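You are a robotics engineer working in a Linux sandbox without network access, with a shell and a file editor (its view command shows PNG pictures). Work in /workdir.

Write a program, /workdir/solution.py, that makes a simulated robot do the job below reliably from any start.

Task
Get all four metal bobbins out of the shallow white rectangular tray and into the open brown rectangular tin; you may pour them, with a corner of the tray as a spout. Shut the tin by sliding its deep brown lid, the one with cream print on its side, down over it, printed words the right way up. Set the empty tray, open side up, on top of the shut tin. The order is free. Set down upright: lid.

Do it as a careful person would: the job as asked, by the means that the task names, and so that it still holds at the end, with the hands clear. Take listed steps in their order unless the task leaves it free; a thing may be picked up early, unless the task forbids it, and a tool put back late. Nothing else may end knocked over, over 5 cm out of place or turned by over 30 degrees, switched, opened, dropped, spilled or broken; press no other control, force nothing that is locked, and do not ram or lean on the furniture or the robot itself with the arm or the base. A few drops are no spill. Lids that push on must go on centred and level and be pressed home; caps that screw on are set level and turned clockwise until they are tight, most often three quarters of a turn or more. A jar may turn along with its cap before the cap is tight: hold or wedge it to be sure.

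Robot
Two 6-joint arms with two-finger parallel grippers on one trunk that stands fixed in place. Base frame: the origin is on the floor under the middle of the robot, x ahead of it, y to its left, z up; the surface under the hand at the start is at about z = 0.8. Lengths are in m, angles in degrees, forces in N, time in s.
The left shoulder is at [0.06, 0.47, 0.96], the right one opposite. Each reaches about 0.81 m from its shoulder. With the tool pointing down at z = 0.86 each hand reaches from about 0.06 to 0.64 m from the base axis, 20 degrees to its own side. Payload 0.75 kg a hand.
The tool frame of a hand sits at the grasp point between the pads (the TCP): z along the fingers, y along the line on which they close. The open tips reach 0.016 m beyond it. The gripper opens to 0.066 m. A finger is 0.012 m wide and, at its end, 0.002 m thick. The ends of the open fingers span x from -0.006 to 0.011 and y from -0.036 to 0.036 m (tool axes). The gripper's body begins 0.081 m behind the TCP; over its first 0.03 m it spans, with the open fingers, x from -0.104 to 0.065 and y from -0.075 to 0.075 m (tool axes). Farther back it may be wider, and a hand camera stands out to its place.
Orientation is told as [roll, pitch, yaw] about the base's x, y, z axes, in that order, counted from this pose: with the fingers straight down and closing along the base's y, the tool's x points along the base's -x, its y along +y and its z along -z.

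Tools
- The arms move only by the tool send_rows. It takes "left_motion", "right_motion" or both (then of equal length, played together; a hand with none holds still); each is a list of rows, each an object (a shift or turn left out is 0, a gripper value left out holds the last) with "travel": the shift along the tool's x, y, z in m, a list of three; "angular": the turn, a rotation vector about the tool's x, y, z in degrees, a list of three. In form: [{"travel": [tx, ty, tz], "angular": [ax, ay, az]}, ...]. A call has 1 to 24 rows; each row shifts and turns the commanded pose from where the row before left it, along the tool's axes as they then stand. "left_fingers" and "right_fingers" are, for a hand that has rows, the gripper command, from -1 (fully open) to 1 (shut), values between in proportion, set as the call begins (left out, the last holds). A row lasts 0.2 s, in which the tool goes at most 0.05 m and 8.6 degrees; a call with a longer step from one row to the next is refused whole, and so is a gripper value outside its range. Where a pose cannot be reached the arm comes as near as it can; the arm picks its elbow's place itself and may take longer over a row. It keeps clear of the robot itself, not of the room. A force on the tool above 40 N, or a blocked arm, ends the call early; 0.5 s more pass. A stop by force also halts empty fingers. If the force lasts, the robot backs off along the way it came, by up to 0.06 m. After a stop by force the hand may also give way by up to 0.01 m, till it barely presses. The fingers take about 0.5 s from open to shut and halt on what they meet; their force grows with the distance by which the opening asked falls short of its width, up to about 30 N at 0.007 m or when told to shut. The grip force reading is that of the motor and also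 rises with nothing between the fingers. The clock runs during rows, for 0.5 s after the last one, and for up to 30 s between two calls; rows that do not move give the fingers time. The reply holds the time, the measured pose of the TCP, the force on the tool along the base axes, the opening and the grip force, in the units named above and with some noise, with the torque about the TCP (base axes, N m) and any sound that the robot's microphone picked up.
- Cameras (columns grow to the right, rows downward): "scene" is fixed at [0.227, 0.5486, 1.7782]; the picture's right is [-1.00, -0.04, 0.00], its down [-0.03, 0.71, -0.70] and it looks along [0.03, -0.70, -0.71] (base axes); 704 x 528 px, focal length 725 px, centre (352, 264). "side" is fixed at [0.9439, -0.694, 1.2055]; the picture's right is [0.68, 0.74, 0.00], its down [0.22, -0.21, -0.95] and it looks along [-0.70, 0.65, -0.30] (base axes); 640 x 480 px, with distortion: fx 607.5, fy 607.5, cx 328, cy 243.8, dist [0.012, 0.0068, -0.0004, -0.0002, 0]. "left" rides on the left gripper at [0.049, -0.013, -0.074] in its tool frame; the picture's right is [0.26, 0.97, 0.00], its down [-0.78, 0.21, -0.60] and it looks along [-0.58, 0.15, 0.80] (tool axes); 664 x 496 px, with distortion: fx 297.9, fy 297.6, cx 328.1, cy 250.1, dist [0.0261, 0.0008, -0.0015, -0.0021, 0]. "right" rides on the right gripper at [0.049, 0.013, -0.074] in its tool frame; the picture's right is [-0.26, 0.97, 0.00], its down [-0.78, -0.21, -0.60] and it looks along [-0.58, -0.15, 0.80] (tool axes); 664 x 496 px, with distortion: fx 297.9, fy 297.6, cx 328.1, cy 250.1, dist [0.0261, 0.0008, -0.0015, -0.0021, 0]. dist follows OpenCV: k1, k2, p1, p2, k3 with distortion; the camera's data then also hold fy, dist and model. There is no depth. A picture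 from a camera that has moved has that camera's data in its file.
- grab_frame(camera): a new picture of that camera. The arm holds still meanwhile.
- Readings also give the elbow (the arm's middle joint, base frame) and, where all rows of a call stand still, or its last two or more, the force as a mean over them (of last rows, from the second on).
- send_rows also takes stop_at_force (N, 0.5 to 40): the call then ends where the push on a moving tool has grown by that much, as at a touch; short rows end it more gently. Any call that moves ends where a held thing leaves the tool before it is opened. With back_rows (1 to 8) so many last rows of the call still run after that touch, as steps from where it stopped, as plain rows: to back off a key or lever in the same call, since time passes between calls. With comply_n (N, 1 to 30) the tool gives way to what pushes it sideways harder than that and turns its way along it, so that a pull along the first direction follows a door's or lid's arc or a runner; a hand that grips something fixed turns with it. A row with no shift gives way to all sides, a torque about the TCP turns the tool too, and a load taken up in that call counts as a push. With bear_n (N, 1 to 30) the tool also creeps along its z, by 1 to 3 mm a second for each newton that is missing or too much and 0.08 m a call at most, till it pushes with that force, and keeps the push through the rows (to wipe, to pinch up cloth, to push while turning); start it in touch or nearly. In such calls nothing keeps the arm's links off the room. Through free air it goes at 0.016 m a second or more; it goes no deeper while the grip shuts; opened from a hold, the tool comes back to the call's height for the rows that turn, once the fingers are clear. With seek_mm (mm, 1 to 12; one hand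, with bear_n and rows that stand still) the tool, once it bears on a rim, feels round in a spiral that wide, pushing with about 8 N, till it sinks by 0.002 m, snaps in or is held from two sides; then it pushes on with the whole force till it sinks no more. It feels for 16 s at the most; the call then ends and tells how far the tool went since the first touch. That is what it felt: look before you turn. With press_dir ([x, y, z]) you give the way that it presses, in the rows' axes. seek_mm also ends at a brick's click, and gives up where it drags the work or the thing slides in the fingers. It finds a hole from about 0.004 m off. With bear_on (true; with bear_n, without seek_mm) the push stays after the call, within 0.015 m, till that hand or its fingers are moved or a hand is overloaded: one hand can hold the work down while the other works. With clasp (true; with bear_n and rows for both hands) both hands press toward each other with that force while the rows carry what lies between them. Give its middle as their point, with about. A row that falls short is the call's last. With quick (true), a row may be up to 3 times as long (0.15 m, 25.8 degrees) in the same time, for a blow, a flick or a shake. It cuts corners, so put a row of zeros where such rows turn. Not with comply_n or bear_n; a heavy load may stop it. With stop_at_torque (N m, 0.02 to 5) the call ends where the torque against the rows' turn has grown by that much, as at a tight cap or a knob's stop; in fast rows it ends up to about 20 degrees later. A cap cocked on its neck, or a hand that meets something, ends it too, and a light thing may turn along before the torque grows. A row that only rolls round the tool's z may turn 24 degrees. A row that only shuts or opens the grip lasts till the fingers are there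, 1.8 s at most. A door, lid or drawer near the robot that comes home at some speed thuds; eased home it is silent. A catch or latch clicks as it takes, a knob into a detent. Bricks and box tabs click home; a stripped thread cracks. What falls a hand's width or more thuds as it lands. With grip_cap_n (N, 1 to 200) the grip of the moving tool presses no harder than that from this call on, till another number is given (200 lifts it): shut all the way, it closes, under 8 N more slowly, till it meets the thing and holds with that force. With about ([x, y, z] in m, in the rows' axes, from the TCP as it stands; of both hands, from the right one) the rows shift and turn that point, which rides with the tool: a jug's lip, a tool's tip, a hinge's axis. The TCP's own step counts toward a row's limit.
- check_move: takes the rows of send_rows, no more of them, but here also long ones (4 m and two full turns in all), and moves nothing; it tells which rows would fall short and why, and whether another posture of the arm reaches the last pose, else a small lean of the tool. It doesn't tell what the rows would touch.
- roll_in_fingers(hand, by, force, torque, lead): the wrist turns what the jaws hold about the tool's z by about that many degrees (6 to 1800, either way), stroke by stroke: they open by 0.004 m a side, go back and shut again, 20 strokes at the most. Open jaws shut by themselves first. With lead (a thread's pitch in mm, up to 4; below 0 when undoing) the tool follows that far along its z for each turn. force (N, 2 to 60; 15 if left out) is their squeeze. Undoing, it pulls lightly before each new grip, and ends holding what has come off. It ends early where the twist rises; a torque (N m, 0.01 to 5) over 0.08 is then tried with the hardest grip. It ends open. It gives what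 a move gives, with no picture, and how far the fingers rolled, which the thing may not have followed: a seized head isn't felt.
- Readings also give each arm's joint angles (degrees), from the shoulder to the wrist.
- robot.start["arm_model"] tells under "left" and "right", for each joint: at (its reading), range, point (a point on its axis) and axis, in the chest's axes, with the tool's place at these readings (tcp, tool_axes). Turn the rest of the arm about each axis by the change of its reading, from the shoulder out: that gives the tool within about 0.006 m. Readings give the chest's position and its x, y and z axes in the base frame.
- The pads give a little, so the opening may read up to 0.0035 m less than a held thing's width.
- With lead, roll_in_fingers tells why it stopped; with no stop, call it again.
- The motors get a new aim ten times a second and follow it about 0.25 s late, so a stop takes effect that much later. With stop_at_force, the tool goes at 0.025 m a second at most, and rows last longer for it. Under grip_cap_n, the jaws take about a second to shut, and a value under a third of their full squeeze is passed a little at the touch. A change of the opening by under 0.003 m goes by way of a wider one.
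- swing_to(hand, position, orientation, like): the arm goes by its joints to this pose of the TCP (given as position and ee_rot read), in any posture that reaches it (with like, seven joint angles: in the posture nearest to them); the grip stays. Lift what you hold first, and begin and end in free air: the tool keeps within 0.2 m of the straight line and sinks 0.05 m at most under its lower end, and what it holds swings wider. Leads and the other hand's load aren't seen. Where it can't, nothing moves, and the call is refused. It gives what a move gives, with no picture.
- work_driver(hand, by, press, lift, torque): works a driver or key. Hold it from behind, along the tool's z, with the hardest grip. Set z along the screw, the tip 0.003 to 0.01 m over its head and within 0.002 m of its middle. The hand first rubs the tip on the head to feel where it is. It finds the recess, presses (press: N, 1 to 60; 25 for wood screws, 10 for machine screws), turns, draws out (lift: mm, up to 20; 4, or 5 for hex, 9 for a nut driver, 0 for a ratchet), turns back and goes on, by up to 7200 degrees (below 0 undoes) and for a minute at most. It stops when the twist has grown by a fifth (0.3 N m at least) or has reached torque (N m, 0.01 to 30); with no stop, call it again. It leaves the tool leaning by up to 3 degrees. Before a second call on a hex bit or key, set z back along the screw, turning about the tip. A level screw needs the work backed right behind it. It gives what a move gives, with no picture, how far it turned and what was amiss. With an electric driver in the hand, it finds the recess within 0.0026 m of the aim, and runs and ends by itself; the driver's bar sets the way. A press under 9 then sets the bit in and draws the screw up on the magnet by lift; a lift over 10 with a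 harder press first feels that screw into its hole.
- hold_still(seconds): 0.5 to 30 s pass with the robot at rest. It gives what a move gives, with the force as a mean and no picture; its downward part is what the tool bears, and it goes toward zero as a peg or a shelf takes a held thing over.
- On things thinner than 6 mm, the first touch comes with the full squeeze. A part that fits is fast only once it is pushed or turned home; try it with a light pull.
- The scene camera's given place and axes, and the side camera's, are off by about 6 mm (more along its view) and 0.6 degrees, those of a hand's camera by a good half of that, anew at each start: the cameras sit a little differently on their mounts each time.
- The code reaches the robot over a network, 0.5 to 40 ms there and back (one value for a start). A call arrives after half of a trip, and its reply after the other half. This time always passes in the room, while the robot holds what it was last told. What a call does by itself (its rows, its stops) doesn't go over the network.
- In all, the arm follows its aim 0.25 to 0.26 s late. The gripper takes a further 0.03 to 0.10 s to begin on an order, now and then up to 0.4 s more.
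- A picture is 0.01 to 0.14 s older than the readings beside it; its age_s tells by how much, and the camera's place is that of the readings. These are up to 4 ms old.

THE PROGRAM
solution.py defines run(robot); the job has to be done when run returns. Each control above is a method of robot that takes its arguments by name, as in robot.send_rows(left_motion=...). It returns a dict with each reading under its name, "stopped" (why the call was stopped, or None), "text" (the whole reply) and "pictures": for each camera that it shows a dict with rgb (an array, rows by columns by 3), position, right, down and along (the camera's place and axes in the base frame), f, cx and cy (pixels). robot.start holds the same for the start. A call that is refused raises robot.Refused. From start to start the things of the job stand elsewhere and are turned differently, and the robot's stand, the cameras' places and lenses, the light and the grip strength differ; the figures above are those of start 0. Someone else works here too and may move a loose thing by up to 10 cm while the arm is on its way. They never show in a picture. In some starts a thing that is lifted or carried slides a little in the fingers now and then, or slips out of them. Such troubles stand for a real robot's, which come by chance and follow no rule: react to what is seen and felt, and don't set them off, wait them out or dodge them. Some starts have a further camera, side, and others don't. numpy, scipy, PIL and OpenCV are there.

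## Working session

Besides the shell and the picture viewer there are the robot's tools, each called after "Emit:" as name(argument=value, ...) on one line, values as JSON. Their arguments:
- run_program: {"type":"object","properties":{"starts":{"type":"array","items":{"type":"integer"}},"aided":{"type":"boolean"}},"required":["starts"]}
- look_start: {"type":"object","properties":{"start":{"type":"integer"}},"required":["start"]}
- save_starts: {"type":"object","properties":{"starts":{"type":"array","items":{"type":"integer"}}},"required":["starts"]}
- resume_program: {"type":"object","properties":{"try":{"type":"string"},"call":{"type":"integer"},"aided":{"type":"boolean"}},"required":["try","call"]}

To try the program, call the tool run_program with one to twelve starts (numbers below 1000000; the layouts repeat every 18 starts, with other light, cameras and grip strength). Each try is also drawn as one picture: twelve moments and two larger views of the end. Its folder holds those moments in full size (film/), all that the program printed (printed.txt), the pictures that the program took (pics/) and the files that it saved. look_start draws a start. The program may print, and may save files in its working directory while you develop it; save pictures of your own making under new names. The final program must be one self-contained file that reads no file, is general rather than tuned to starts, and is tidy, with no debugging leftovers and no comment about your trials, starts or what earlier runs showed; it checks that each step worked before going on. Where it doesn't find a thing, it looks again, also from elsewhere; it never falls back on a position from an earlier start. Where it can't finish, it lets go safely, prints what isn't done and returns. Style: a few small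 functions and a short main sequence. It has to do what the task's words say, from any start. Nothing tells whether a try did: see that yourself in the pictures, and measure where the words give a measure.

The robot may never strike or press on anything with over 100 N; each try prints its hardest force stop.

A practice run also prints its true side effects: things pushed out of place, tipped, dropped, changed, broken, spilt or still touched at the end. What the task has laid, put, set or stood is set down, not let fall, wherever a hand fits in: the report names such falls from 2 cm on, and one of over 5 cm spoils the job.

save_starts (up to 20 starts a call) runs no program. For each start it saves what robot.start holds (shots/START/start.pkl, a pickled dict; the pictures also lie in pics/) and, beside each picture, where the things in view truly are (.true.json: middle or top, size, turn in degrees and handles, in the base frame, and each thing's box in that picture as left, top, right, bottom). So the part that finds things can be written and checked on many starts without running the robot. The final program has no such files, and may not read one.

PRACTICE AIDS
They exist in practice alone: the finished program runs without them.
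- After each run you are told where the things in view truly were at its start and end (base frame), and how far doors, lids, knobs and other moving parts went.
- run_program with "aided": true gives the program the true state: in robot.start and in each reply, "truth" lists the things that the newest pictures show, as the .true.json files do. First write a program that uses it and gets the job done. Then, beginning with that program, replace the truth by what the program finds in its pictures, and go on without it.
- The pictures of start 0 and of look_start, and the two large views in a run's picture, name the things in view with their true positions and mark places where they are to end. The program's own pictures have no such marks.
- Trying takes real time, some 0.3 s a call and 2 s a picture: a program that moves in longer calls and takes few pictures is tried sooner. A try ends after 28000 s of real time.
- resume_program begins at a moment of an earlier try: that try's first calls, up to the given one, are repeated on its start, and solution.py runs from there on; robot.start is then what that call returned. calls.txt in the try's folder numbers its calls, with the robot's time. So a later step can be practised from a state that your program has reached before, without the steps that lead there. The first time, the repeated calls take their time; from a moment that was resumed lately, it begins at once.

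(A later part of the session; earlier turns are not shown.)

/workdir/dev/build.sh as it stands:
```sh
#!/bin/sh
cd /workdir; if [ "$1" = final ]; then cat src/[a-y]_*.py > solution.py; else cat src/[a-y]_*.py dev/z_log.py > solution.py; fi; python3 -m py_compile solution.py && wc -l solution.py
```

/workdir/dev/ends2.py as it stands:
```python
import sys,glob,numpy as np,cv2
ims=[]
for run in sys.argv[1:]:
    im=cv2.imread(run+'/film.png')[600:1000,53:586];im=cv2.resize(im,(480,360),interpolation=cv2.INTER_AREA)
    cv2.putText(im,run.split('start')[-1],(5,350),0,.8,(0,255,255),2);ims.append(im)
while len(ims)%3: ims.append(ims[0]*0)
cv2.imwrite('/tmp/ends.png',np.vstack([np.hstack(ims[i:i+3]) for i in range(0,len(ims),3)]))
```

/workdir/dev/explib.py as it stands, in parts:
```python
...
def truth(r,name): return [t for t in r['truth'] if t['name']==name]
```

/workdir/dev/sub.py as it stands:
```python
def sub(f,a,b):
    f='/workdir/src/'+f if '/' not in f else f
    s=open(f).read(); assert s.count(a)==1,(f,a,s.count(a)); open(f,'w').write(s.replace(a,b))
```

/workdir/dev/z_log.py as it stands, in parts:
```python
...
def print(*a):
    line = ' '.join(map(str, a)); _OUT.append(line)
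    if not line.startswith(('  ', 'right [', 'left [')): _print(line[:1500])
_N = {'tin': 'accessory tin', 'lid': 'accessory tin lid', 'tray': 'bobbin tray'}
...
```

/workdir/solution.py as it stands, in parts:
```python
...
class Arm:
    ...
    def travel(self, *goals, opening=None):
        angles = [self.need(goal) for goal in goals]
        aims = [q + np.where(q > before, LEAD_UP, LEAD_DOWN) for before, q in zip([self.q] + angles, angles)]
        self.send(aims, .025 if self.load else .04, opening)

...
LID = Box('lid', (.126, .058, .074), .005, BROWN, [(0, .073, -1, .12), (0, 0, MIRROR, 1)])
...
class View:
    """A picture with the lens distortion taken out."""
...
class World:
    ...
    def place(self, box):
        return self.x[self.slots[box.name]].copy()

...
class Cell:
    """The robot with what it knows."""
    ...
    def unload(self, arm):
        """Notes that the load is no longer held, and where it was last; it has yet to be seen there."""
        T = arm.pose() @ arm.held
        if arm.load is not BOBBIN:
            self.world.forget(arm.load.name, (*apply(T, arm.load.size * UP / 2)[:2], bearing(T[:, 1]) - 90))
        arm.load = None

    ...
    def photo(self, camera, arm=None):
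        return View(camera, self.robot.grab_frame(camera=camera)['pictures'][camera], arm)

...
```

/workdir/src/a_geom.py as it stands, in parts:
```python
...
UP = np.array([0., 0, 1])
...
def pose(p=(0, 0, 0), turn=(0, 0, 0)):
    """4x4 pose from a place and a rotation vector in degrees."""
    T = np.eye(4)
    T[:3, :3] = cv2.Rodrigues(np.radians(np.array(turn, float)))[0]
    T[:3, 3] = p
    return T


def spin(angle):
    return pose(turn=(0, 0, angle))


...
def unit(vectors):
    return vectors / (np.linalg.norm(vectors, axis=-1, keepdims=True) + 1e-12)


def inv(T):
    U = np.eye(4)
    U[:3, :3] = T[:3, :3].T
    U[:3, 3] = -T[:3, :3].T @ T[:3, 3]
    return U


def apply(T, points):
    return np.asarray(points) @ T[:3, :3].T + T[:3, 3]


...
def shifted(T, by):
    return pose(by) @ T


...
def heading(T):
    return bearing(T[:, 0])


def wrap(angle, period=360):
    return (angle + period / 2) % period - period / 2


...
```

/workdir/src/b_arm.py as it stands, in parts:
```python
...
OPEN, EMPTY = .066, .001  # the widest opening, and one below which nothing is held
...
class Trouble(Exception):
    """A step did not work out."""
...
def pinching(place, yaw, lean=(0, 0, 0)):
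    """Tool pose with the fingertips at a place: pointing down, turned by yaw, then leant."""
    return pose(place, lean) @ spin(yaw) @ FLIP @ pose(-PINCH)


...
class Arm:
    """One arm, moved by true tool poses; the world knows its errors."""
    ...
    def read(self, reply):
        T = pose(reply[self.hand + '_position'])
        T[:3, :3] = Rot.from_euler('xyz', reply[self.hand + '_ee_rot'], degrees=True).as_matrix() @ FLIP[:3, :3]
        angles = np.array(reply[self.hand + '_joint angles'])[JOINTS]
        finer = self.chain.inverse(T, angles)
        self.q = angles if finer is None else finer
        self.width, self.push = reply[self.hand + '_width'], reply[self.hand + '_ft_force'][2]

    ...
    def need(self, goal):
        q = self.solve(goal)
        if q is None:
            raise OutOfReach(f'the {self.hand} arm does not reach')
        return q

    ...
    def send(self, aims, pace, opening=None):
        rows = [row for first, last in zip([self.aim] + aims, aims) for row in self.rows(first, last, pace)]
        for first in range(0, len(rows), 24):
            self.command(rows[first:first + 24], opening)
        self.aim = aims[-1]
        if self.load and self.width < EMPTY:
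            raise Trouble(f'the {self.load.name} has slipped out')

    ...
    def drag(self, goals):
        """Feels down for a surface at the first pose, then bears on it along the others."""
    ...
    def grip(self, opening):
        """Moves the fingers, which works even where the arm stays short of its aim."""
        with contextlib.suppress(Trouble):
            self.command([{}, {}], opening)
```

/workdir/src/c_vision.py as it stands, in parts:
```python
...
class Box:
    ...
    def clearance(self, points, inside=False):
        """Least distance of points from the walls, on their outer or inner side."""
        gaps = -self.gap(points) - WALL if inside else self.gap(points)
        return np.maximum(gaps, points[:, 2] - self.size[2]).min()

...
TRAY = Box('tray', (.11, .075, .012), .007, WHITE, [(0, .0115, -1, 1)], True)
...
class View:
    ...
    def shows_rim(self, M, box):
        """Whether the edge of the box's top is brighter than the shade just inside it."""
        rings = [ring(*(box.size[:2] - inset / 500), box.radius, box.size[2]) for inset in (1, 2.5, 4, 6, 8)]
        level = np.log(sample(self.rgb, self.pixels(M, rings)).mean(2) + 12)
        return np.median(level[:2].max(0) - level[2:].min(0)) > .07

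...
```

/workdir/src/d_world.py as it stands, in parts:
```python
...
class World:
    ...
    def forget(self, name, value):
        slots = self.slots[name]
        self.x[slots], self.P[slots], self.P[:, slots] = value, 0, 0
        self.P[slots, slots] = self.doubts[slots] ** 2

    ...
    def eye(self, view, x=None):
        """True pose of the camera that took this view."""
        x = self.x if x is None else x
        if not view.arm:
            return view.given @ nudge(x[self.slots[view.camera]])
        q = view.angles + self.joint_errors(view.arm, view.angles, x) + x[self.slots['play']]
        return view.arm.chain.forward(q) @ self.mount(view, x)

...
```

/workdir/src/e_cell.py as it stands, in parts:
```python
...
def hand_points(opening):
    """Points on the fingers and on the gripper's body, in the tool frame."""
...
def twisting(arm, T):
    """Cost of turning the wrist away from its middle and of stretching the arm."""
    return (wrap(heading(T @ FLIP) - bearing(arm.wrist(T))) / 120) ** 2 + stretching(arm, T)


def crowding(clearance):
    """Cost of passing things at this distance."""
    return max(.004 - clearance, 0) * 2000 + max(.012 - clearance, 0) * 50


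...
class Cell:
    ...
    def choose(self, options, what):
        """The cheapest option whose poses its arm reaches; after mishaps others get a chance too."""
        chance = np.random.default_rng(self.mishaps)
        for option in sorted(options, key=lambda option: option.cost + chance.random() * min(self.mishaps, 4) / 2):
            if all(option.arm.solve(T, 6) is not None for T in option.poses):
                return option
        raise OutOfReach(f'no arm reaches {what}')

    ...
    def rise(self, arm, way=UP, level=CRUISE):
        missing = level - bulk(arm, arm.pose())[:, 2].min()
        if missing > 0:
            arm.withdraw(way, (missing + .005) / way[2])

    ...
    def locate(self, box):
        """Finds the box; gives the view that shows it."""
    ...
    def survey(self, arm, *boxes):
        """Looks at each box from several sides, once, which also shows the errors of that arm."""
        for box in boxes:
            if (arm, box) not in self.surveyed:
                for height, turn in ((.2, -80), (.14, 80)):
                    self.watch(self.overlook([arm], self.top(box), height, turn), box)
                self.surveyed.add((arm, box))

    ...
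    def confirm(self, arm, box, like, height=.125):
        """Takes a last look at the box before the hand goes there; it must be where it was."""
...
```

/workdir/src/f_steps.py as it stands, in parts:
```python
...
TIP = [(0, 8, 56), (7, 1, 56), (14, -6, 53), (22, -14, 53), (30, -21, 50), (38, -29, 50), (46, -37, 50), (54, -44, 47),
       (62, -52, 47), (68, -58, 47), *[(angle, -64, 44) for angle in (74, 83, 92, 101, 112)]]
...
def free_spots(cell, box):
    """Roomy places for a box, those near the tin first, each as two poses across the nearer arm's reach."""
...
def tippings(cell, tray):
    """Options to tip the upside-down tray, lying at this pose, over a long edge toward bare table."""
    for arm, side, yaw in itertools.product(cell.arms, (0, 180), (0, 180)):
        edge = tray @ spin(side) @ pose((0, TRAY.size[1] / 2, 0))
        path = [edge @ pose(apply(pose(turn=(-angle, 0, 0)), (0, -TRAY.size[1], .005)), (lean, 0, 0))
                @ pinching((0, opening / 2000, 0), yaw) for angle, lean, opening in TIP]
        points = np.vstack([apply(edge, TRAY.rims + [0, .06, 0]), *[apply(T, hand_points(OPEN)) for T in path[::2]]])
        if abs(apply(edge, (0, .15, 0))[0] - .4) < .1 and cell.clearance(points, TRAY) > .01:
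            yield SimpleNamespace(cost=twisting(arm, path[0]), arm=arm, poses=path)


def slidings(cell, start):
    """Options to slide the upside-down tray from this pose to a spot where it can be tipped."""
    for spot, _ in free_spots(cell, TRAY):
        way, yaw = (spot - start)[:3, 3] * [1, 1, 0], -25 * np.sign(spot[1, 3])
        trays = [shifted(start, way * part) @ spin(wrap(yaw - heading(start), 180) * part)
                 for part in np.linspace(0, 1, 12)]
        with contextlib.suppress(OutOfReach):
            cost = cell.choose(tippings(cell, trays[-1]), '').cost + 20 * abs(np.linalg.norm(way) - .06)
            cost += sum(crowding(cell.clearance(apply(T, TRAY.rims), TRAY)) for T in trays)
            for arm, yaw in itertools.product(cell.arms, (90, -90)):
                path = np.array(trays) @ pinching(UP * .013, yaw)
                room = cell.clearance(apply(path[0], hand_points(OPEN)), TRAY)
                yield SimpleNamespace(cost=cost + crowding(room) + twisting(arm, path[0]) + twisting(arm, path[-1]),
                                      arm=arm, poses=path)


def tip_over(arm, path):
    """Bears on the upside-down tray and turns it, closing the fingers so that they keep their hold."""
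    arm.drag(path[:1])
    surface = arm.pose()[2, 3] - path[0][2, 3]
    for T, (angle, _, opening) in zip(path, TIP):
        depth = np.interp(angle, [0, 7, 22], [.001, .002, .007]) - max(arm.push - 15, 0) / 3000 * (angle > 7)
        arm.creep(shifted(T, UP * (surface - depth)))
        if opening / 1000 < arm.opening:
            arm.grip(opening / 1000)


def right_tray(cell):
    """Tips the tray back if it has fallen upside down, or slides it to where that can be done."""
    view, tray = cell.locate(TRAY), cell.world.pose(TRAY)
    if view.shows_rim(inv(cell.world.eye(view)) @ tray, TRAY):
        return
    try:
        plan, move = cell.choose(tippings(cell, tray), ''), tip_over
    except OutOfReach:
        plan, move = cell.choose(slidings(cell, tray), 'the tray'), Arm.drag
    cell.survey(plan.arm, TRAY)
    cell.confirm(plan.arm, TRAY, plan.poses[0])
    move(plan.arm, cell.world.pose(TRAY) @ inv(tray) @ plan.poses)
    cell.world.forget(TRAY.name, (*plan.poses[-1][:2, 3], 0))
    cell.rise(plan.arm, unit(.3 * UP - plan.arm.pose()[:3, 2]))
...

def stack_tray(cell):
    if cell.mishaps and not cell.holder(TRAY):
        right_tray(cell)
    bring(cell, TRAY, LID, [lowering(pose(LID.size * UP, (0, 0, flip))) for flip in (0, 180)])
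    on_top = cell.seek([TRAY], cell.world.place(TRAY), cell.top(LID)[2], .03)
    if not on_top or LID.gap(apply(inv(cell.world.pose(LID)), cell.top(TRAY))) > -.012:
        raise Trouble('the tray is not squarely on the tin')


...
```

```bash
cd /workdir; cat > /tmp/e.py <<'EOF'
exec(open('/workdir/dev/sub.py').read())
s = open('/workdir/src/f_steps.py').read()
a, b = s.index('def slidings('), s.index('def stack_tray(')
s = s[:a] + '''def slidings(cell, start):
    """Options to slide the upside-down tray from this pose to a spot where it can be tipped."""
    for spot, _ in free_spots(cell, TRAY):
        way, yaw = (spot - start)[:3, 3] * [1, 1, 0], -25 * np.sign(spot[1, 3])
        trays = [shifted(start, way * part) @ spin(wrap(yaw - heading(start), 180) * part)
                 for part in np.linspace(0, 1, 12)]
        with contextlib.suppress(OutOfReach):
            cost = cell.choose(tippings(cell, trays[-1]), '').cost + 20 * abs(np.linalg.norm(way) - .06)
            cost += sum(crowding(cell.clearance(apply(T, TRAY.rims), TRAY)) for T in trays)
            for arm, yaw, lean in itertools.product(cell.arms, (90, -90), (0, 25, -25)):
                path = np.array(trays) @ pinching(UP * .013, yaw, (lean, 0, 0))
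                room = cell.clearance(apply(path[0], hand_points(OPEN)), TRAY)
                strain = abs(lean) / 10 + twisting(arm, path[0]) + twisting(arm, path[-1])
                yield SimpleNamespace(cost=cost + crowding(room) + strain, arm=arm, poses=path)


def tip_over(arm, path):
    """Bears on the upside-down tray and turns it: lightly at first, and with the fingers closing to keep their hold."""
    arm.drag(path[:1])
    surface, lead = arm.pose()[2, 3] - path[0][2, 3], arm.aim - arm.q
    for T, (angle, _, opening) in zip(path, TIP):
        eased = np.interp(angle, (0, 7, 38), (.004, .007, .001))
        arm.send([arm.need(shifted(T, UP * (surface + eased))) + lead], .008)
        if opening / 1000 < arm.opening:
            arm.grip(opening / 1000)


def right_tray(cell):
    """Tips the tray back if it has fallen upside down, after sliding it to where that can be done."""
    for _ in range(4):
        view, tray = cell.locate(TRAY), cell.world.pose(TRAY)
        if view.shows_rim(inv(cell.world.eye(view)) @ tray, TRAY):
            return
        for options, move in ((tippings, tip_over), (slidings, Arm.drag)):
            with contextlib.suppress(OutOfReach):
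                plan = cell.choose(options(cell, tray), 'the tray')
                cell.survey(plan.arm, TRAY)
                cell.confirm(plan.arm, TRAY, plan.poses[0])
                move(plan.arm, cell.world.pose(TRAY) @ inv(tray) @ plan.poses)
                cell.world.forget(TRAY.name, (*plan.poses[-1][:2, 3], 0))
                cell.rise(plan.arm, unit(.3 * UP - plan.arm.pose()[:3, 2]))
                break
    raise Trouble('the tray has turned over')


''' + s[b:]
open('/workdir/src/f_steps.py', 'w').write(s)
EOF
python3 /tmp/e.py; sed -n '/^def right_tray/,/^def stack_tray/p' src/f_steps.py
```

```text
def right_tray(cell):
    """Tips the tray back if it has fallen upside down, after sliding it to where that can be done."""
    for _ in range(4):
        view, tray = cell.locate(TRAY), cell.world.pose(TRAY)
        if view.shows_rim(inv(cell.world.eye(view)) @ tray, TRAY):
            return
        for options, move in ((tippings, tip_over), (slidings, Arm.drag)):
            with contextlib.suppress(OutOfReach):
                plan = cell.choose(options(cell, tray), 'the tray')
                cell.survey(plan.arm, TRAY)
                cell.confirm(plan.arm, TRAY, plan.poses[0])
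                move(plan.arm, cell.world.pose(TRAY) @ inv(tray) @ plan.poses)
                cell.world.forget(TRAY.name, (*plan.poses[-1][:2, 3], 0))
                cell.rise(plan.arm, unit(.3 * UP - plan.arm.pose()[:3, 2]))
                break
    raise Trouble('the tray has turned over')


def stack_tray(cell):
```

```bash
cd /workdir; cat > /tmp/e.py <<'EOF'
exec(open('/workdir/dev/sub.py').read())
s = open('/workdir/src/f_steps.py').read()
a, b = s.index('def right_tray('), s.index('def stack_tray(')
s = s[:a] + '''def right_tray(cell):
    """Tips the tray back if it has fallen upside down, after sliding it to where that can be done."""
    for _ in range(4):
        view, tray = cell.locate(TRAY), cell.world.pose(TRAY)
        if view.shows_rim(inv(cell.world.eye(view)) @ tray, TRAY):
            return
        try:
            plan = cell.choose([*tippings(cell, tray), *slidings(cell, tray)], 'the tray')
        except OutOfReach:
            break
        cell.survey(plan.arm, TRAY)
        cell.confirm(plan.arm, TRAY, plan.poses[0])
        plan.move(plan.arm, cell.world.pose(TRAY) @ inv(tray) @ plan.poses)
        cell.world.forget(TRAY.name, (*plan.poses[-1][:2, 3], 0))
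        cell.rise(plan.arm, unit(.3 * UP - plan.arm.pose()[:3, 2]))
    raise Trouble('the tray has turned over')


''' + s[b:]
open('/workdir/src/f_steps.py', 'w').write(s)
sub('f_steps.py', '''            yield SimpleNamespace(cost=twisting(arm, path[0]), arm=arm, poses=path)
''', '''            yield SimpleNamespace(cost=twisting(arm, path[0]), arm=arm, poses=path, move=tip_over)
''')
sub('f_steps.py', '''                yield SimpleNamespace(cost=cost + crowding(room) + strain, arm=arm, poses=path)
''', '''                yield SimpleNamespace(cost=20 + cost + crowding(room) + strain, arm=arm, poses=path, move=Arm.drag)
''')
EOF
python3 /tmp/e.py
cat > dev/flip.py <<'EOF'

def _tray():
    t = _ST['spy'].truth.get(_N['tray']); return t and (t['centre'], t['yaw'], t['tilt'])
_K = dict(d=None)
_send2 = Arm.send
def _s2(s, *a, **k):
    _send2(s, *a, **k)
    if _K['d'] is not None: _K['d'].append(f"{180 - _tray()[2]}/{s.push:.0f}/{_ST['spy'].last[s.hand + '_finger_force']:.0f}")
Arm.send = _s2
_tip_over = tip_over
def tip_over(arm, path):
    _K['d'] = []
    try: _tip_over(arm, path)
    finally: print('TIP', arm.hand, *_K['d'][-16:]); _K['d'] = None
_shows_rim = View.shows_rim
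def _sr(s, M, box):
    r = _shows_rim(s, M, box); print('rim', _ST['spy'].n, r, _tray()); return r
View.shows_rim = _sr
EOF
cat > dev/sab10.py <<'EOF'

_K.update(n=0, rng=None)
_skim = Cell.skim
def _skim2(s, arm, goal):
    if _K['n'] > 2: return _skim(s, arm, goal)
    _K['n'] += 1
    _K['rng'] = _K['rng'] or np.random.default_rng(int(abs(s.world.place(LID)[0]) * 1e6))
    _skim(s, arm, goal)
    away = unit((arm.source[:3, 3] - s.world.pose(LID)[:3, 3]) * [1, 1, 0])
    d = _K['rng'].uniform(.04, .07)
    arm.travel(shifted(goal, away * d))
    arm.send([arm.aim], .02, .03); s.robot.hold_still(seconds=1.5); s.unload(arm); s.mishaps = 0
    s.photo('scene')
    if _tray()[2] > 30: _K['n'] = 9
    raise Trouble(f'SAB dropped {d:.3f} {_tray()}')
Cell.skim = _skim2
_hints = Cell.hints
def _h2(s, box):
    if box is TRAY and _ST['spy'].truth and _tray() and 30 < _tray()[2] < 150: raise SystemError('on edge')
    return _hints(s, box)
Cell.hints = _h2
EOF
cat src/[a-y]_*.py dev/z_log.py dev/flip.py dev/sab10.py > solution.py; python3 -m py_compile solution.py; awk 'length>120' src/*
```

```text
(no output)
```

Emit:
run_program(starts=[162,163,165,167,172,173,175,178], aided=true)

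```text
start 162: the program ran to its end; ended at 362 s after 285 calls; force stops 0; side effects: none; picture: runs/056_start162/film.png
truly, at the start (base frame, m): full bobbin middle [0.363, -0.077, 0.809], turned -90.0 degrees; accessory tin middle [0.324, -0.233, 0.837], turned -105.0 degrees; empty bobbin middle [0.363, -0.127, 0.809], turned -90.0 degrees; empty bobbin middle [0.397, -0.127, 0.809], turned -90.0 degrees; full bobbin middle [0.397, -0.077, 0.809], turned -90.0 degrees; accessory tin lid middle [0.358, -0.46, 0.837], turned -109.0 degrees; bobbin tray middle [0.38, -0.102, 0.806], turned -90.0 degrees; folding knee lever arm middle [0.701, 0.578, 0.851], turned to -0.0 degrees (shut 0.0, open 80.0); hand wheel middle [0.81, 0.534, 1.037], turned to 0.0 degrees (shut 0.0, open 360.0); repair ticket middle [0.734, 0.365, 0.801]; knee lever middle [0.556, 0.578, 0.657], turned to -0.0 degrees (shut 0.0, open 12.0); leather panel middle [0.57, -0.4, 0.801], turned -87.0 degrees
truly, at the end (base frame, m): accessory tin middle [0.33, -0.241, 0.837], turned -105.0 degrees; accessory tin lid middle [0.33, -0.241, 0.842], turned -105.0 degrees; bobbin tray middle [0.334, -0.241, 0.885], turned -105.0 degrees; leather panel middle [0.57, -0.4, 0.801], turned -87.0 degrees; leather wax tin middle [0.56, -0.55, 0.811], turned -90.0 degrees
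truly, parts that move: folding knee lever arm turns from 0 (shut) to 80 (open) degrees: -0 at the start, -0 to -0 on the way, -0 at the end; hand wheel turns from 0 (shut) to 360 (open) degrees: 0 at the start, 0 to 0 on the way, 0 at the end; knee lever turns from 0 (shut) to 12 (open) degrees: -0 at the start, -0 to -0 on the way, -0 at the end
SAB dropped 0.064 ([0.352, -0.184, 0.885], -105.0, 0)
rim 218 True ([0.352, -0.184, 0.885], -105.0, 0)
SAB dropped 0.052 ([0.348, -0.194, 0.885], -105.0, 0)
rim 241 True ([0.348, -0.194, 0.885], -105.0, 0)
SAB dropped 0.056 ([0.35, -0.191, 0.885], -105.0, 0)
rim 264 True ([0.35, -0.191, 0.885], -105.0, 0)
real 741 cpu 20 calls 285

start 163: the program ran to its end; ended at 521 s after 387 calls; force stops 0; side effects: none; picture: runs/056_start163/film.png
truly, at the start (base frame, m): full bobbin middle [0.265, 0.185, 0.809], turned -90.0 degrees; accessory tin middle [0.357, -0.013, 0.837], turned 59.0 degrees; empty bobbin middle [0.265, 0.135, 0.809], turned -90.0 degrees; empty bobbin middle [0.299, 0.135, 0.809], turned -90.0 degrees; full bobbin middle [0.299, 0.185, 0.809], turned -90.0 degrees; accessory tin lid middle [0.394, -0.229, 0.837], turned 65.0 degrees; bobbin tray middle [0.282, 0.16, 0.806], turned -90.0 degrees; leather tab middle [0.462, 0.165, 0.801], turned -83.0 degrees; leather strap middle [0.477, 0.225, 0.801], turned -95.0 degrees; leather strap middle [0.482, 0.285, 0.801], turned -86.0 degrees; heavy thread spool middle [0.572, 0.125, 0.822], turned -90.0 degrees; leather panel middle [0.57, -0.3, 0.801], turned -87.0 degrees
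truly, at the end (base frame, m): accessory tin middle [0.366, -0.011, 0.837], turned 58.0 degrees; accessory tin lid middle [0.367, -0.01, 0.842], turned 58.0 degrees; bobbin tray middle [0.366, -0.011, 0.885], turned 58.0 degrees; leather strap middle [0.482, 0.285, 0.801], turned -86.0 degrees; leather wax tin middle [0.56, -0.45, 0.811], turned -90.0 degrees; leather strap middle [0.477, 0.225, 0.801], turned -94.0 degrees; leather panel middle [0.57, -0.3, 0.801], turned -87.0 degrees; sponge middle [0.57, -0.58, 0.816]; leather tab middle [0.503, 0.16, 0.801], turned -75.0 degrees
truly, parts that move: folding knee lever arm turns from 0 (shut) to 80 (open) degrees: -0 at the start, -0 to -0 on the way, -0 at the end; knee lever turns from 0 (shut) to 12 (open) degrees: -0 at the start, -0 to -0 on the way, -0 at the end; clutch knob turns from 0 (shut) to 60 (open) degrees: 0 at the start, 0 to 0 on the way, 0 at the end
SAB dropped 0.043 ([0.289, 0.043, 0.806], -116.0, 180)
rim 222 False ([0.289, 0.043, 0.806], -116.0, 180)
rim 251 False ([0.334, 0.159, 0.806], -163.0, 180)
rim 279 False ([0.402, 0.168, 0.806], 166.0, 180)
TIP left 0/18/0 0/7/0 6/10/13 14/11/12 0/6/0 0/3/0 0/1/0 0/0/0 0/4/0 0/4/0 0/5/0 0/4/0 0/1/0 0/5/0 0/6/0 0/5/0
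rim 316 False ([0.402, 0.175, 0.806], 165.0, 180)
TIP left 0/18/2 0/7/0 6/9/10 13/12/9 22/13/17 29/12/17 38/12/13 46/10/8 53/9/6 62/12/7 68/12/7 74/11/6 81/14/6 90/15/6 101/13/8 178/6/0
the tray has turned over
rim 355 True ([0.403, 0.179, 0.808], 167.0, 2)
real 1005 cpu 26 calls 387

start 165: the program ran to its end; ended at 580 s after 436 calls; force stops 0; side effects: none; picture: runs/056_start165/film.png
truly, at the start (base frame, m): full bobbin middle [0.363, 0.26, 0.809], turned -90.0 degrees; accessory tin middle [0.441, 0.055, 0.837], turned 59.0 degrees; empty bobbin middle [0.363, 0.21, 0.809], turned -90.0 degrees; empty bobbin middle [0.397, 0.21, 0.809], turned -90.0 degrees; full bobbin middle [0.397, 0.26, 0.809], turned -90.0 degrees; accessory tin lid middle [0.382, -0.185, 0.837], turned -98.0 degrees; bobbin tray middle [0.38, 0.235, 0.806], turned -90.0 degrees; leather strap middle [0.58, 0.36, 0.801], turned -86.0 degrees; leather strap middle [0.575, 0.3, 0.801], turned -95.0 degrees; leather tab middle [0.56, 0.24, 0.801], turned -83.0 degrees; heavy thread spool middle [0.67, 0.2, 0.822], turned -90.0 degrees
truly, at the end (base frame, m): accessory tin middle [0.45, 0.056, 0.837], turned 59.0 degrees; accessory tin lid middle [0.451, 0.056, 0.842], turned -120.0 degrees; bobbin tray middle [0.449, 0.057, 0.885], turned 59.0 degrees; leather wax tin middle [0.56, -0.45, 0.811], turned -90.0 degrees; leather strap middle [0.58, 0.36, 0.801], turned -86.0 degrees; leather strap middle [0.575, 0.3, 0.801], turned -95.0 degrees; leather panel middle [0.57, -0.3, 0.801], turned -87.0 degrees; sponge middle [0.57, -0.58, 0.816]; leather tab middle [0.56, 0.24, 0.801], turned -83.0 degrees
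truly, parts that move: knee lever turns from 0 (shut) to 12 (open) degrees: -0 at the start, -0 to -0 on the way, -0 at the end; folding knee lever arm turns from 0 (shut) to 80 (open) degrees: -0 at the start, -0 to -0 on the way, -0 at the end
SAB dropped 0.068 ([0.395, 0.138, 0.806], -124.0, 180)
rim 229 False ([0.395, 0.138, 0.806], -124.0, 180)
rim 257 False ([0.343, 0.14, 0.806], -159.0, 180)
rim 285 False ([0.338, 0.201, 0.806], 170.0, 180)
TIP left 0/18/1 0/13/0 4/13/11 11/14/12 0/6/0 0/2/0 0/-1/0 0/-0/0 0/6/0 0/6/0 0/6/0 0/6/0 0/2/0 0/4/0 0/5/0 0/6/0
rim 326 False ([0.343, 0.209, 0.806], 171.0, 180)
TIP left 0/16/0 0/8/0 3/8/8 0/9/0 0/3/0 0/0/0 0/1/0 0/-1/0 0/5/0 0/5/0 0/6/0 0/5/0 0/5/0 0/5/0 0/6/0 0/6/0
the tray has turned over
rim 367 False ([0.345, 0.212, 0.806], 171.0, 180)
TIP left 0/23/1 0/14/0 3/11/8 9/12/8 17/12/14 24/13/15 33/11/10 40/11/6 47/10/6 55/13/8 62/14/7 67/14/7 74/15/7 84/15/8 92/18/8 105/25/8
rim 404 True ([0.355, 0.269, 0.806], 172.0, 0)
real 1028 cpu 32 calls 436

start 167: the program ran to its end; ended at 469 s after 371 calls; force stops 0; side effects: none; picture: runs/056_start167/film.png
truly, at the start (base frame, m): full bobbin middle [0.363, 0.226, 0.809], turned -90.0 degrees; accessory tin middle [0.365, -0.013, 0.837], turned -28.0 degrees; empty bobbin middle [0.363, 0.176, 0.809], turned -90.0 degrees; empty bobbin middle [0.397, 0.176, 0.809], turned -90.0 degrees; full bobbin middle [0.397, 0.226, 0.809], turned -90.0 degrees; accessory tin lid middle [0.441, -0.279, 0.837], turned -17.0 degrees; bobbin tray middle [0.38, 0.201, 0.806], turned -90.0 degrees; leather tab middle [0.56, 0.206, 0.801], turned -83.0 degrees; leather strap middle [0.575, 0.266, 0.801], turned -95.0 degrees; leather strap middle [0.58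, 0.326, 0.801], turned -86.0 degrees
truly, at the end (base frame, m): accessory tin middle [0.364, -0.001, 0.837], turned -28.0 degrees; accessory tin lid middle [0.364, 0.0, 0.842], turned -28.0 degrees; bobbin tray middle [0.368, -0.003, 0.885], turned 152.0 degrees; leather wax tin middle [0.56, -0.5, 0.811], turned -90.0 degrees; leather panel middle [0.57, -0.35, 0.801], turned -87.0 degrees; leather strap middle [0.58, 0.326, 0.801], turned -86.0 degrees; leather strap middle [0.575, 0.266, 0.801], turned -95.0 degrees; leather tab middle [0.56, 0.206, 0.801], turned -83.0 degrees; sponge middle [0.57, -0.63, 0.816]
truly, parts that move: knee lever turns from 0 (shut) to 12 (open) degrees: -0 at the start, -0 to -0 on the way, -0 at the end; folding knee lever arm turns from 0 (shut) to 80 (open) degrees: -0 at the start, -0 to -0 on the way, -0 at the end; clutch knob turns from 0 (shut) to 60 (open) degrees: 0 at the start, 0 to 0 on the way, 0 at the end; hand wheel turns from 0 (shut) to 360 (open) degrees: 0 at the start, 0 to 0 on the way, 0 at the end
SAB dropped 0.068 ([0.39, 0.122, 0.806], 143.0, 180)
rim 223 False ([0.39, 0.122, 0.806], 143.0, 180)
rim 253 False ([0.346, 0.154, 0.806], 152.0, 180)
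rim 282 False ([0.4, 0.158, 0.806], 155.0, 180)
TIP left 0/15/0 0/10/0 7/9/9 13/8/9 21/11/8 28/9/8 37/8/5 45/8/4 52/5/2 60/9/5 66/9/4 72/8/4 81/8/2 90/9/3 98/11/3 162/5/0
rim 320 True ([0.42, 0.199, 0.806], 159.0, 0)
stopped in row 1 (left hand): the held thing left the tool; the commanded pose is now the measured one
rim 340 True ([0.423, 0.202, 0.806], 160.0, 0)
real 852 cpu 26 calls 371

start 172: the program ran to its end; ended at 458 s after 364 calls; force stops 0; side effects: none; picture: runs/056_start172/film.png
truly, at the start (base frame, m): full bobbin middle [0.413, -0.017, 0.809], turned -90.0 degrees; accessory tin middle [0.37, -0.166, 0.837], turned 148.0 degrees; empty bobbin middle [0.413, -0.067, 0.809], turned -90.0 degrees; empty bobbin middle [0.447, -0.067, 0.809], turned -90.0 degrees; full bobbin middle [0.447, -0.017, 0.809], turned -90.0 degrees; accessory tin lid middle [0.355, -0.31, 0.837], turned -8.0 degrees; bobbin tray middle [0.43, -0.042, 0.806], turned -90.0 degrees; leather panel middle [0.62, -0.35, 0.801], turned -87.0 degrees; leather tab middle [0.61, -0.037, 0.801], turned -83.0 degrees; leather strap middle [0.625, 0.023, 0.801], turned -95.0 degrees; leather strap middle [0.63, 0.083, 0.801], turned -86.0 degrees
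truly, at the end (base frame, m): accessory tin middle [0.369, -0.16, 0.837], turned 150.0 degrees; accessory tin lid middle [0.368, -0.16, 0.842], turned -30.0 degrees; bobbin tray middle [0.372, -0.154, 0.885], turned 149.0 degrees; leather wax tin middle [0.61, -0.5, 0.811], turned -90.0 degrees; leather panel middle [0.62, -0.35, 0.801], turned -87.0 degrees
SAB dropped 0.067 ([0.403, -0.085, 0.806], 160.0, 0)
rim 212 True ([0.403, -0.085, 0.806], 160.0, 0)
SAB dropped 0.067 ([0.407, -0.084, 0.806], 163.0, 0)
rim 236 True ([0.407, -0.084, 0.806], 163.0, 0)
SAB dropped 0.048 ([0.422, -0.039, 0.806], 159.0, 180)
rim 260 False ([0.422, -0.039, 0.806], 159.0, 180)
rim 289 False ([0.338, 0.045, 0.806], 157.0, 180)
TIP left 0/18/0 0/12/0 4/10/7 10/12/6 18/13/15 25/11/15 34/13/8 42/12/8 49/8/3 57/9/5 63/10/5 69/10/4 74/8/6 84/11/7 93/11/7 158/4/0
rim 331 True ([0.356, 0.087, 0.806], 159.0, 0)
real 845 cpu 23 calls 364

start 173: the program ran to its end; ended at 413 s after 338 calls; force stops 0; side effects: none; picture: runs/056_start173/film.png
truly, at the start (base frame, m): full bobbin middle [0.363, -0.006, 0.809], turned -90.0 degrees; accessory tin middle [0.275, -0.243, 0.837], turned 59.0 degrees; empty bobbin middle [0.363, -0.056, 0.809], turned -90.0 degrees; empty bobbin middle [0.397, -0.056, 0.809], turned -90.0 degrees; full bobbin middle [0.397, -0.006, 0.809], turned -90.0 degrees; accessory tin lid middle [0.467, -0.346, 0.837], turned -88.0 degrees; bobbin tray middle [0.38, -0.031, 0.806], turned -90.0 degrees; leather wax tin middle [0.56, -0.45, 0.811], turned -90.0 degrees; leather tab middle [0.56, -0.026, 0.801], turned -83.0 degrees; leather strap middle [0.575, 0.034, 0.801], turned -95.0 degrees; leather strap middle [0.58, 0.094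, 0.801], turned -86.0 degrees; sponge middle [0.57, -0.58, 0.816]; leather panel middle [0.57, -0.3, 0.801], turned -87.0 degrees
truly, at the end (base frame, m): full bobbin middle [0.271, -0.266, 0.82], turned -135.0 degrees; accessory tin middle [0.279, -0.252, 0.837], turned 59.0 degrees; empty bobbin middle [0.272, -0.268, 0.809], turned -135.0 degrees; empty bobbin middle [0.287, -0.242, 0.809], turned -135.0 degrees; full bobbin middle [0.288, -0.244, 0.82], turned -121.0 degrees; accessory tin lid middle [0.279, -0.253, 0.842], turned -120.0 degrees; bobbin tray middle [0.281, -0.256, 0.885], turned -121.0 degrees; leather wax tin middle [0.56, -0.45, 0.811], turned -90.0 degrees; leather panel middle [0.57, -0.3, 0.801], turned -87.0 degrees; sponge middle [0.573, -0.584, 0.816]
SAB dropped 0.068 ([0.377, -0.208, 0.806], -83.0, 0)
rim 218 True ([0.377, -0.208, 0.806], -83.0, 0)
SAB dropped 0.062 ([0.393, -0.317, 0.806], -123.0, 180)
rim 242 False ([0.393, -0.317, 0.806], -123.0, 180)
rim 270 False ([0.404, -0.369, 0.806], -154.0, 180)
TIP right 0/18/0 0/10/1 4/4/7 11/4/3 19/7/7 26/8/7 35/12/8 43/11/9 50/10/9 58/11/9 64/12/9 71/13/8 75/13/5 86/15/5 94/16/7 174/5/0
rim 307 True ([0.428, -0.403, 0.806], -155.0, 0)
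real 854 cpu 24 calls 338

start 175: the program ran to its end; ended at 586 s after 460 calls; force stops 0; side effects: none; picture: runs/056_start175/film.png
truly, at the start (base frame, m): full bobbin middle [0.413, -0.024, 0.809], turned -90.0 degrees; accessory tin middle [0.466, -0.186, 0.837], turned 84.0 degrees; empty bobbin middle [0.413, -0.074, 0.809], turned -90.0 degrees; empty bobbin middle [0.447, -0.074, 0.809], turned -90.0 degrees; full bobbin middle [0.447, -0.024, 0.809], turned -90.0 degrees; accessory tin lid middle [0.353, -0.366, 0.837], turned -1.0 degrees; bobbin tray middle [0.43, -0.049, 0.806], turned -90.0 degrees; leather tab middle [0.61, -0.044, 0.801], turned -83.0 degrees; leather strap middle [0.625, 0.016, 0.801], turned -95.0 degrees; leather strap middle [0.63, 0.076, 0.801], turned -86.0 degrees
truly, at the end (base frame, m): full bobbin middle [0.466, -0.205, 0.82], turned -111.0 degrees; accessory tin middle [0.473, -0.191, 0.837], turned 85.0 degrees; empty bobbin middle [0.471, -0.206, 0.809], turned -73.0 degrees; empty bobbin middle [0.475, -0.176, 0.809], turned -110.0 degrees; full bobbin middle [0.47, -0.179, 0.82], turned -110.0 degrees; accessory tin lid middle [0.473, -0.192, 0.842], turned 84.0 degrees; bobbin tray middle [0.473, -0.196, 0.885], turned -96.0 degrees; leather panel middle [0.62, -0.4, 0.801], turned -87.0 degrees; leather wax tin middle [0.61, -0.55, 0.811], turned -90.0 degrees
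SAB dropped 0.067 ([0.379, -0.147, 0.806], -85.0, 180)
rim 213 False ([0.379, -0.147, 0.806], -85.0, 180)
rim 246 False ([0.333, -0.218, 0.806], -117.0, 180)
rim 274 False ([0.331, -0.276, 0.806], -140.0, 180)
TIP right 0/27/0 0/17/0 0/10/7 0/7/0 0/8/0 0/3/0 0/5/0 0/3/0 0/3/0 0/4/0 0/5/0 0/5/0 0/4/0 0/4/0 0/4/0 0/5/0
rim 314 False ([0.329, -0.276, 0.806], -141.0, 180)
TIP right 0/19/0 0/7/0 2/3/6 0/-2/0 0/1/0 0/1/0 0/1/0 0/1/0 0/2/0 0/4/0 0/4/0 0/4/0 0/4/0 0/4/0 0/5/0 0/3/0
the tray has turned over
rim 353 False ([0.325, -0.276, 0.806], -140.0, 180)
TIP right 0/19/0 0/7/0 1/4/7 0/0/0 0/1/0 0/1/0 0/2/0 0/2/0 0/2/0 0/4/0 0/4/0 0/5/0 0/3/0 0/4/0 0/4/0 0/4/0
rim 392 False ([0.321, -0.276, 0.806], -140.0, 180)
TIP right 0/20/0 0/6/0 4/3/7 10/4/7 19/6/5 25/6/5 34/10/9 42/11/8 49/8/6 57/11/8 63/12/8 69/11/7 76/14/6 86/15/6 95/17/7 176/5/0
rim 429 True ([0.348, -0.305, 0.806], -140.0, 0)
real 1124 cpu 34 calls 460

start 178: the program ran to its end; ended at 509 s after 368 calls; force stops 0; side effects: none; picture: runs/056_start178/film.png
truly, at the start (base frame, m): full bobbin middle [0.413, 0.146, 0.809], turned -90.0 degrees; accessory tin middle [0.336, -0.052, 0.837], turned -166.0 degrees; empty bobbin middle [0.413, 0.096, 0.809], turned -90.0 degrees; empty bobbin middle [0.447, 0.096, 0.809], turned -90.0 degrees; full bobbin middle [0.447, 0.146, 0.809], turned -90.0 degrees; accessory tin lid middle [0.501, -0.134, 0.837], turned 116.0 degrees; bobbin tray middle [0.43, 0.121, 0.806], turned -90.0 degrees
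truly, at the end (base frame, m): accessory tin lid middle [0.289, -0.057, 0.842], turned 36.0 degrees; bobbin tray middle [0.289, -0.057, 0.885], turned -145.0 degrees; leather wax tin middle [0.61, -0.45, 0.811], turned -90.0 degrees; leather panel middle [0.62, -0.3, 0.801], turned -87.0 degrees; sponge middle [0.62, -0.58, 0.816]
the fingers missed the lid
the lid has been moved
the tin has been moved
SAB dropped 0.049 ([0.323, -0.014, 0.885], -147.0, 0)
rim 300 True ([0.323, -0.014, 0.885], -147.0, 0)
SAB dropped 0.045 ([0.315, -0.022, 0.885], -145.0, 0)
rim 326 True ([0.315, -0.022, 0.885], -145.0, 0)
SAB dropped 0.042 ([0.313, -0.024, 0.885], -145.0, 0)
rim 347 True ([0.313, -0.024, 0.885], -145.0, 0)
real 924 cpu 31 calls 368
```

```bash
cd /workdir; python3 dev/ends2.py runs/056_*; diff <(cat src_v8/[a-y]_*.py) <(cat src/[a-y]_*.py)
```

```text
205c205,206
<         return q if q[2] > 18 and abs(q[3]) < 80 and np.all((q > low + 3 + spare) & (q < high - 3 - spare)) else None
---
>         usual = q[2] > 18 and abs(q[3]) < (110 if q[4] > 30 else 80)  # the posture that the arm keeps to
>         return q if usual and np.all((q > low + 3 + spare) & (q < high - 3 - spare)) else None
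289a291
>         """Draws back along a way; where the reach ends, on a slant toward the shoulder or by the shoulder alone."""
291,294c293,300
<         while self.solve(shifted(start, way * distance)) is None and way @ self.outward(start[:3, 3]) > -1:
<             way = way - .2 * self.outward(start[:3, 3])
<         self.glide([shifted(start, way * part) for part in (.006, .018, .035) if part < distance])
<         self.travel(shifted(start, way * distance))
---
>         for slant in np.arange(0, 1.1, .2):
>             back = way - slant * self.outward(start[:3, 3])
>             goals = [shifted(start, back * part) for part in (.006, .018, .035, distance) if part <= distance]
>             if all(self.solve(goal) is not None for goal in goals):
>                 self.glide(goals[:-1])
>                 self.travel(goals[-1])
>                 return
>         self.send([self.q - [0, 2 + 150 * distance, 0, 0, 0, 0]], .008)
512a519,524
>     def shows_rim(self, M, box):
>         """Whether the edge of the box's top is brighter than the shade just inside it."""
>         rings = [ring(*(box.size[:2] - inset / 500), box.radius, box.size[2]) for inset in (1, 2.5, 4, 6, 8)]
>         level = np.log(sample(self.rgb, self.pixels(M, rings)).mean(2) + 12)
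>         return np.median(level[:2].max(0) - level[2:].min(0)) > .07
> 
1010a1023,1026
> # One fingertip bears on the upside-down tray while the other lifts its near wall over the far edge.
> # Each row holds how far the tray has turned and the tool leans (degrees), and the opening (mm).
> TIP = [(0, 8, 56), (7, 1, 56), (14, -6, 53), (22, -14, 53), (30, -21, 50), (38, -29, 50), (46, -37, 50), (54, -44, 47),
>        (62, -52, 47), (68, -58, 47), *[(angle, -64, 44) for angle in (74, 83, 92, 101, 112)]]
1284a1301,1356
> def tippings(cell, tray):
>     """Options to tip the upside-down tray, lying at this pose, over a long edge toward bare table."""
>     for arm, side, yaw in itertools.product(cell.arms, (0, 180), (0, 180)):
>         edge = tray @ spin(side) @ pose((0, TRAY.size[1] / 2, 0))
>         path = [edge @ pose(apply(pose(turn=(-angle, 0, 0)), (0, -TRAY.size[1], .005)), (lean, 0, 0))
>                 @ pinching((0, opening / 2000, 0), yaw) for angle, lean, opening in TIP]
>         points = np.vstack([apply(edge, TRAY.rims + [0, .06, 0]), *[apply(T, hand_points(OPEN)) for T in path[::2]]])
>         if abs(apply(edge, (0, .15, 0))[0] - .4) < .1 and cell.clearance(points, TRAY) > .01:
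>             yield SimpleNamespace(cost=twisting(arm, path[0]), arm=arm, poses=path, move=tip_over)
> 
> 
> def slidings(cell, start):
>     """Options to slide the upside-down tray from this pose to a spot where it can be tipped."""
>     for spot, _ in free_spots(cell, TRAY):
>         way, yaw = (spot - start)[:3, 3] * [1, 1, 0], -25 * np.sign(spot[1, 3])
>         trays = [shifted(start, way * part) @ spin(wrap(yaw - heading(start), 180) * part)
>                  for part in np.linspace(0, 1, 12)]
>         with contextlib.suppress(OutOfReach):
>             cost = cell.choose(tippings(cell, trays[-1]), '').cost + 20 * abs(np.linalg.norm(way) - .06)
>             cost += sum(crowding(cell.clearance(apply(T, TRAY.rims), TRAY)) for T in trays)
>             for arm, yaw, lean in itertools.product(cell.arms, (90, -90), (0, 25, -25)):
>                 path = np.array(trays) @ pinching(UP * .013, yaw, (lean, 0, 0))
>                 room = cell.clearance(apply(path[0], hand_points(OPEN)), TRAY)
>                 strain = abs(lean) / 10 + twisting(arm, path[0]) + twisting(arm, path[-1])
>                 yield SimpleNamespace(cost=20 + cost + crowding(room) + strain, arm=arm, poses=path, move=Arm.drag)
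> 
> 
> def tip_over(arm, path):
>     """Bears on the upside-down tray and turns it: lightly at first, and with the fingers closing to keep their hold."""
>     arm.drag(path[:1])
>     surface, lead = arm.pose()[2, 3] - path[0][2, 3], arm.aim - arm.q
>     for T, (angle, _, opening) in zip(path, TIP):
>         eased = np.interp(angle, (0, 7, 38), (.004, .007, .001))
>         arm.send([arm.need(shifted(T, UP * (surface + eased))) + lead], .008)
>         if opening / 1000 < arm.opening:
>             arm.grip(opening / 1000)
> 
> 
> def right_tray(cell):
>     """Tips the tray back if it has fallen upside down, after sliding it to where that can be done."""
>     for _ in range(4):
>         view, tray = cell.locate(TRAY), cell.world.pose(TRAY)
>         if view.shows_rim(inv(cell.world.eye(view)) @ tray, TRAY):
>             return
>         try:
>             plan = cell.choose([*tippings(cell, tray), *slidings(cell, tray)], 'the tray')
>         except OutOfReach:
>             break
>         cell.survey(plan.arm, TRAY)
>         cell.confirm(plan.arm, TRAY, plan.poses[0])
>         plan.move(plan.arm, cell.world.pose(TRAY) @ inv(tray) @ plan.poses)
>         cell.world.forget(TRAY.name, (*plan.poses[-1][:2, 3], 0))
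>         cell.rise(plan.arm, unit(.3 * UP - plan.arm.pose()[:3, 2]))
>     raise Trouble('the tray has turned over')
> 
> 
1285a1358,1359
>     if cell.mishaps and not cell.holder(TRAY):
>         right_tray(cell)
```

View /tmp/ends.png

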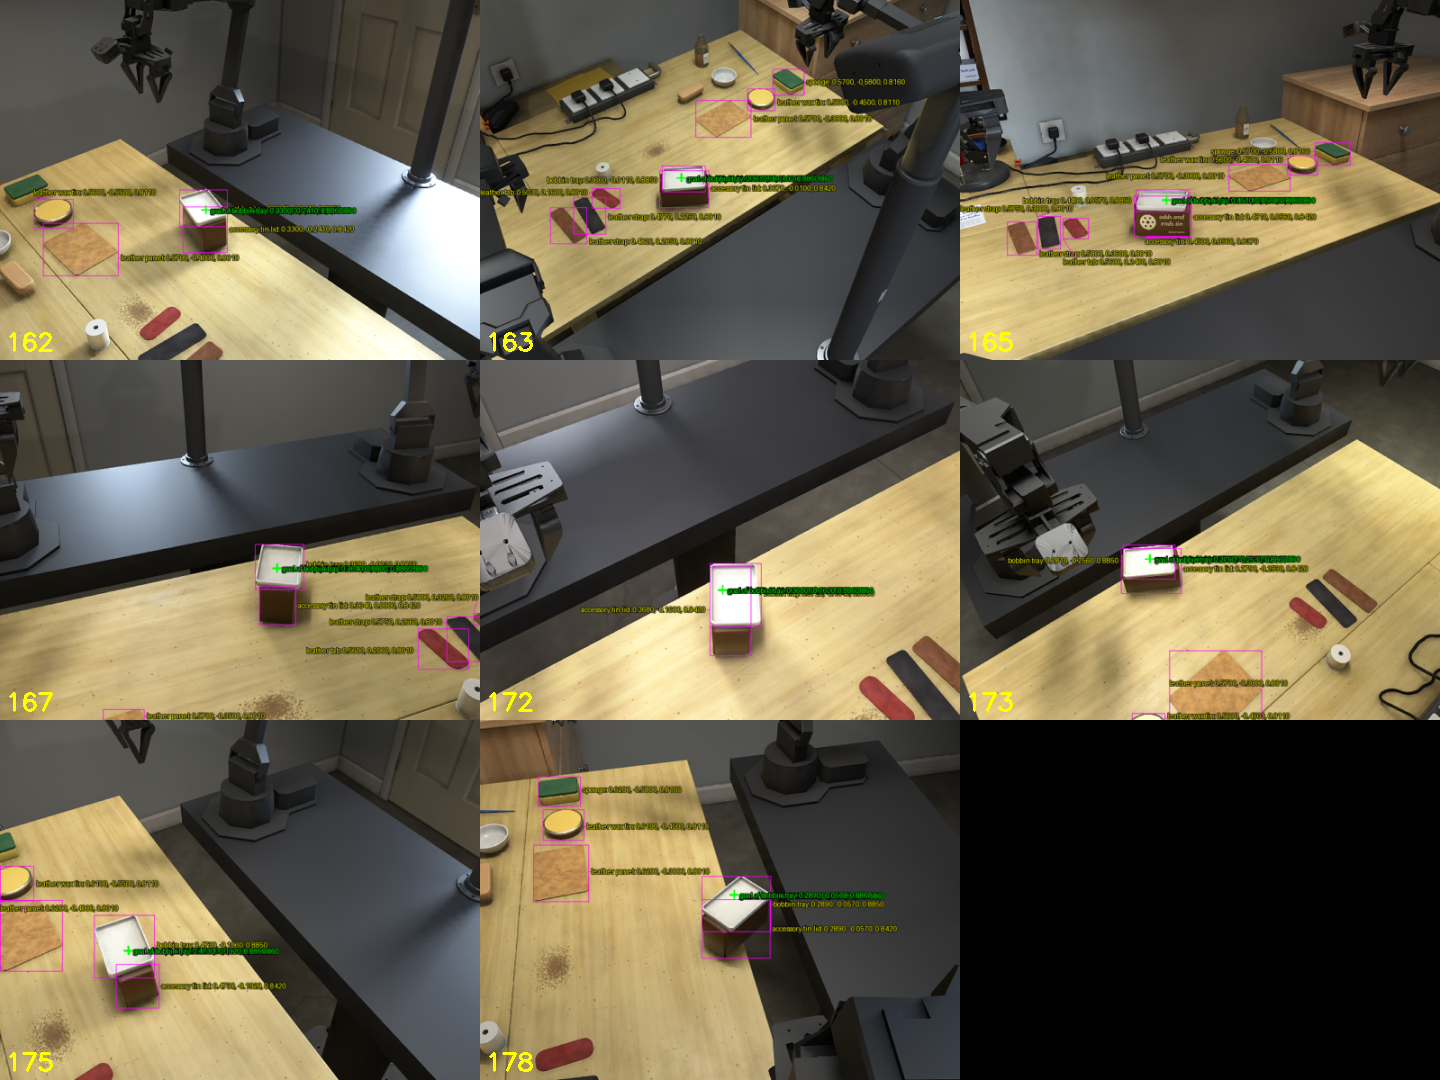

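```bash
cd /workdir; cat > /tmp/e.py <<'EOF'
exec(open('/workdir/dev/sub.py').read())
sub('f_steps.py', '''    """Options to slide the upside-down tray from this pose to a spot where it can be tipped."""''',
 '''    """Options to slide the upside-down tray from this pose to where it can be tipped, best short of the clutter."""''')
sub('f_steps.py', '''            cost += sum(crowding(cell.clearance(apply(T, TRAY.rims), TRAY)) for T in trays)
''', '''            cost += 40 * spot[0, 3] + sum(crowding(cell.clearance(apply(T, TRAY.rims), TRAY)) for T in trays)
''')
sub('f_steps.py', 'cost=20 + cost + crowding(room) + strain', 'cost=cost + crowding(room) + strain')
EOF
python3 /tmp/e.py; sh dev/build.sh final; awk 'length>120' solution.py; grep -n -E 'truth|pickle|open\(|_ST|print\(' solution.py; python3 -m pyflakes solution.py 2>&1 | head; cp solution.py dev/final_v9.py; rm -rf src_v9; cp -r src src_v9; md5sum solution.py
```

```text
1424 solution.py
1393:            print(error)
1422:        print(f'not done: {cell.loose} of the bobbins were not seen into the tin')
1424:        print('not done:', step.__name__.replace('_', ' the '))
python3.13: No module named pyflakes
b6762a67b75d6b537b2dc1cf46a5b4f3  solution.py
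```

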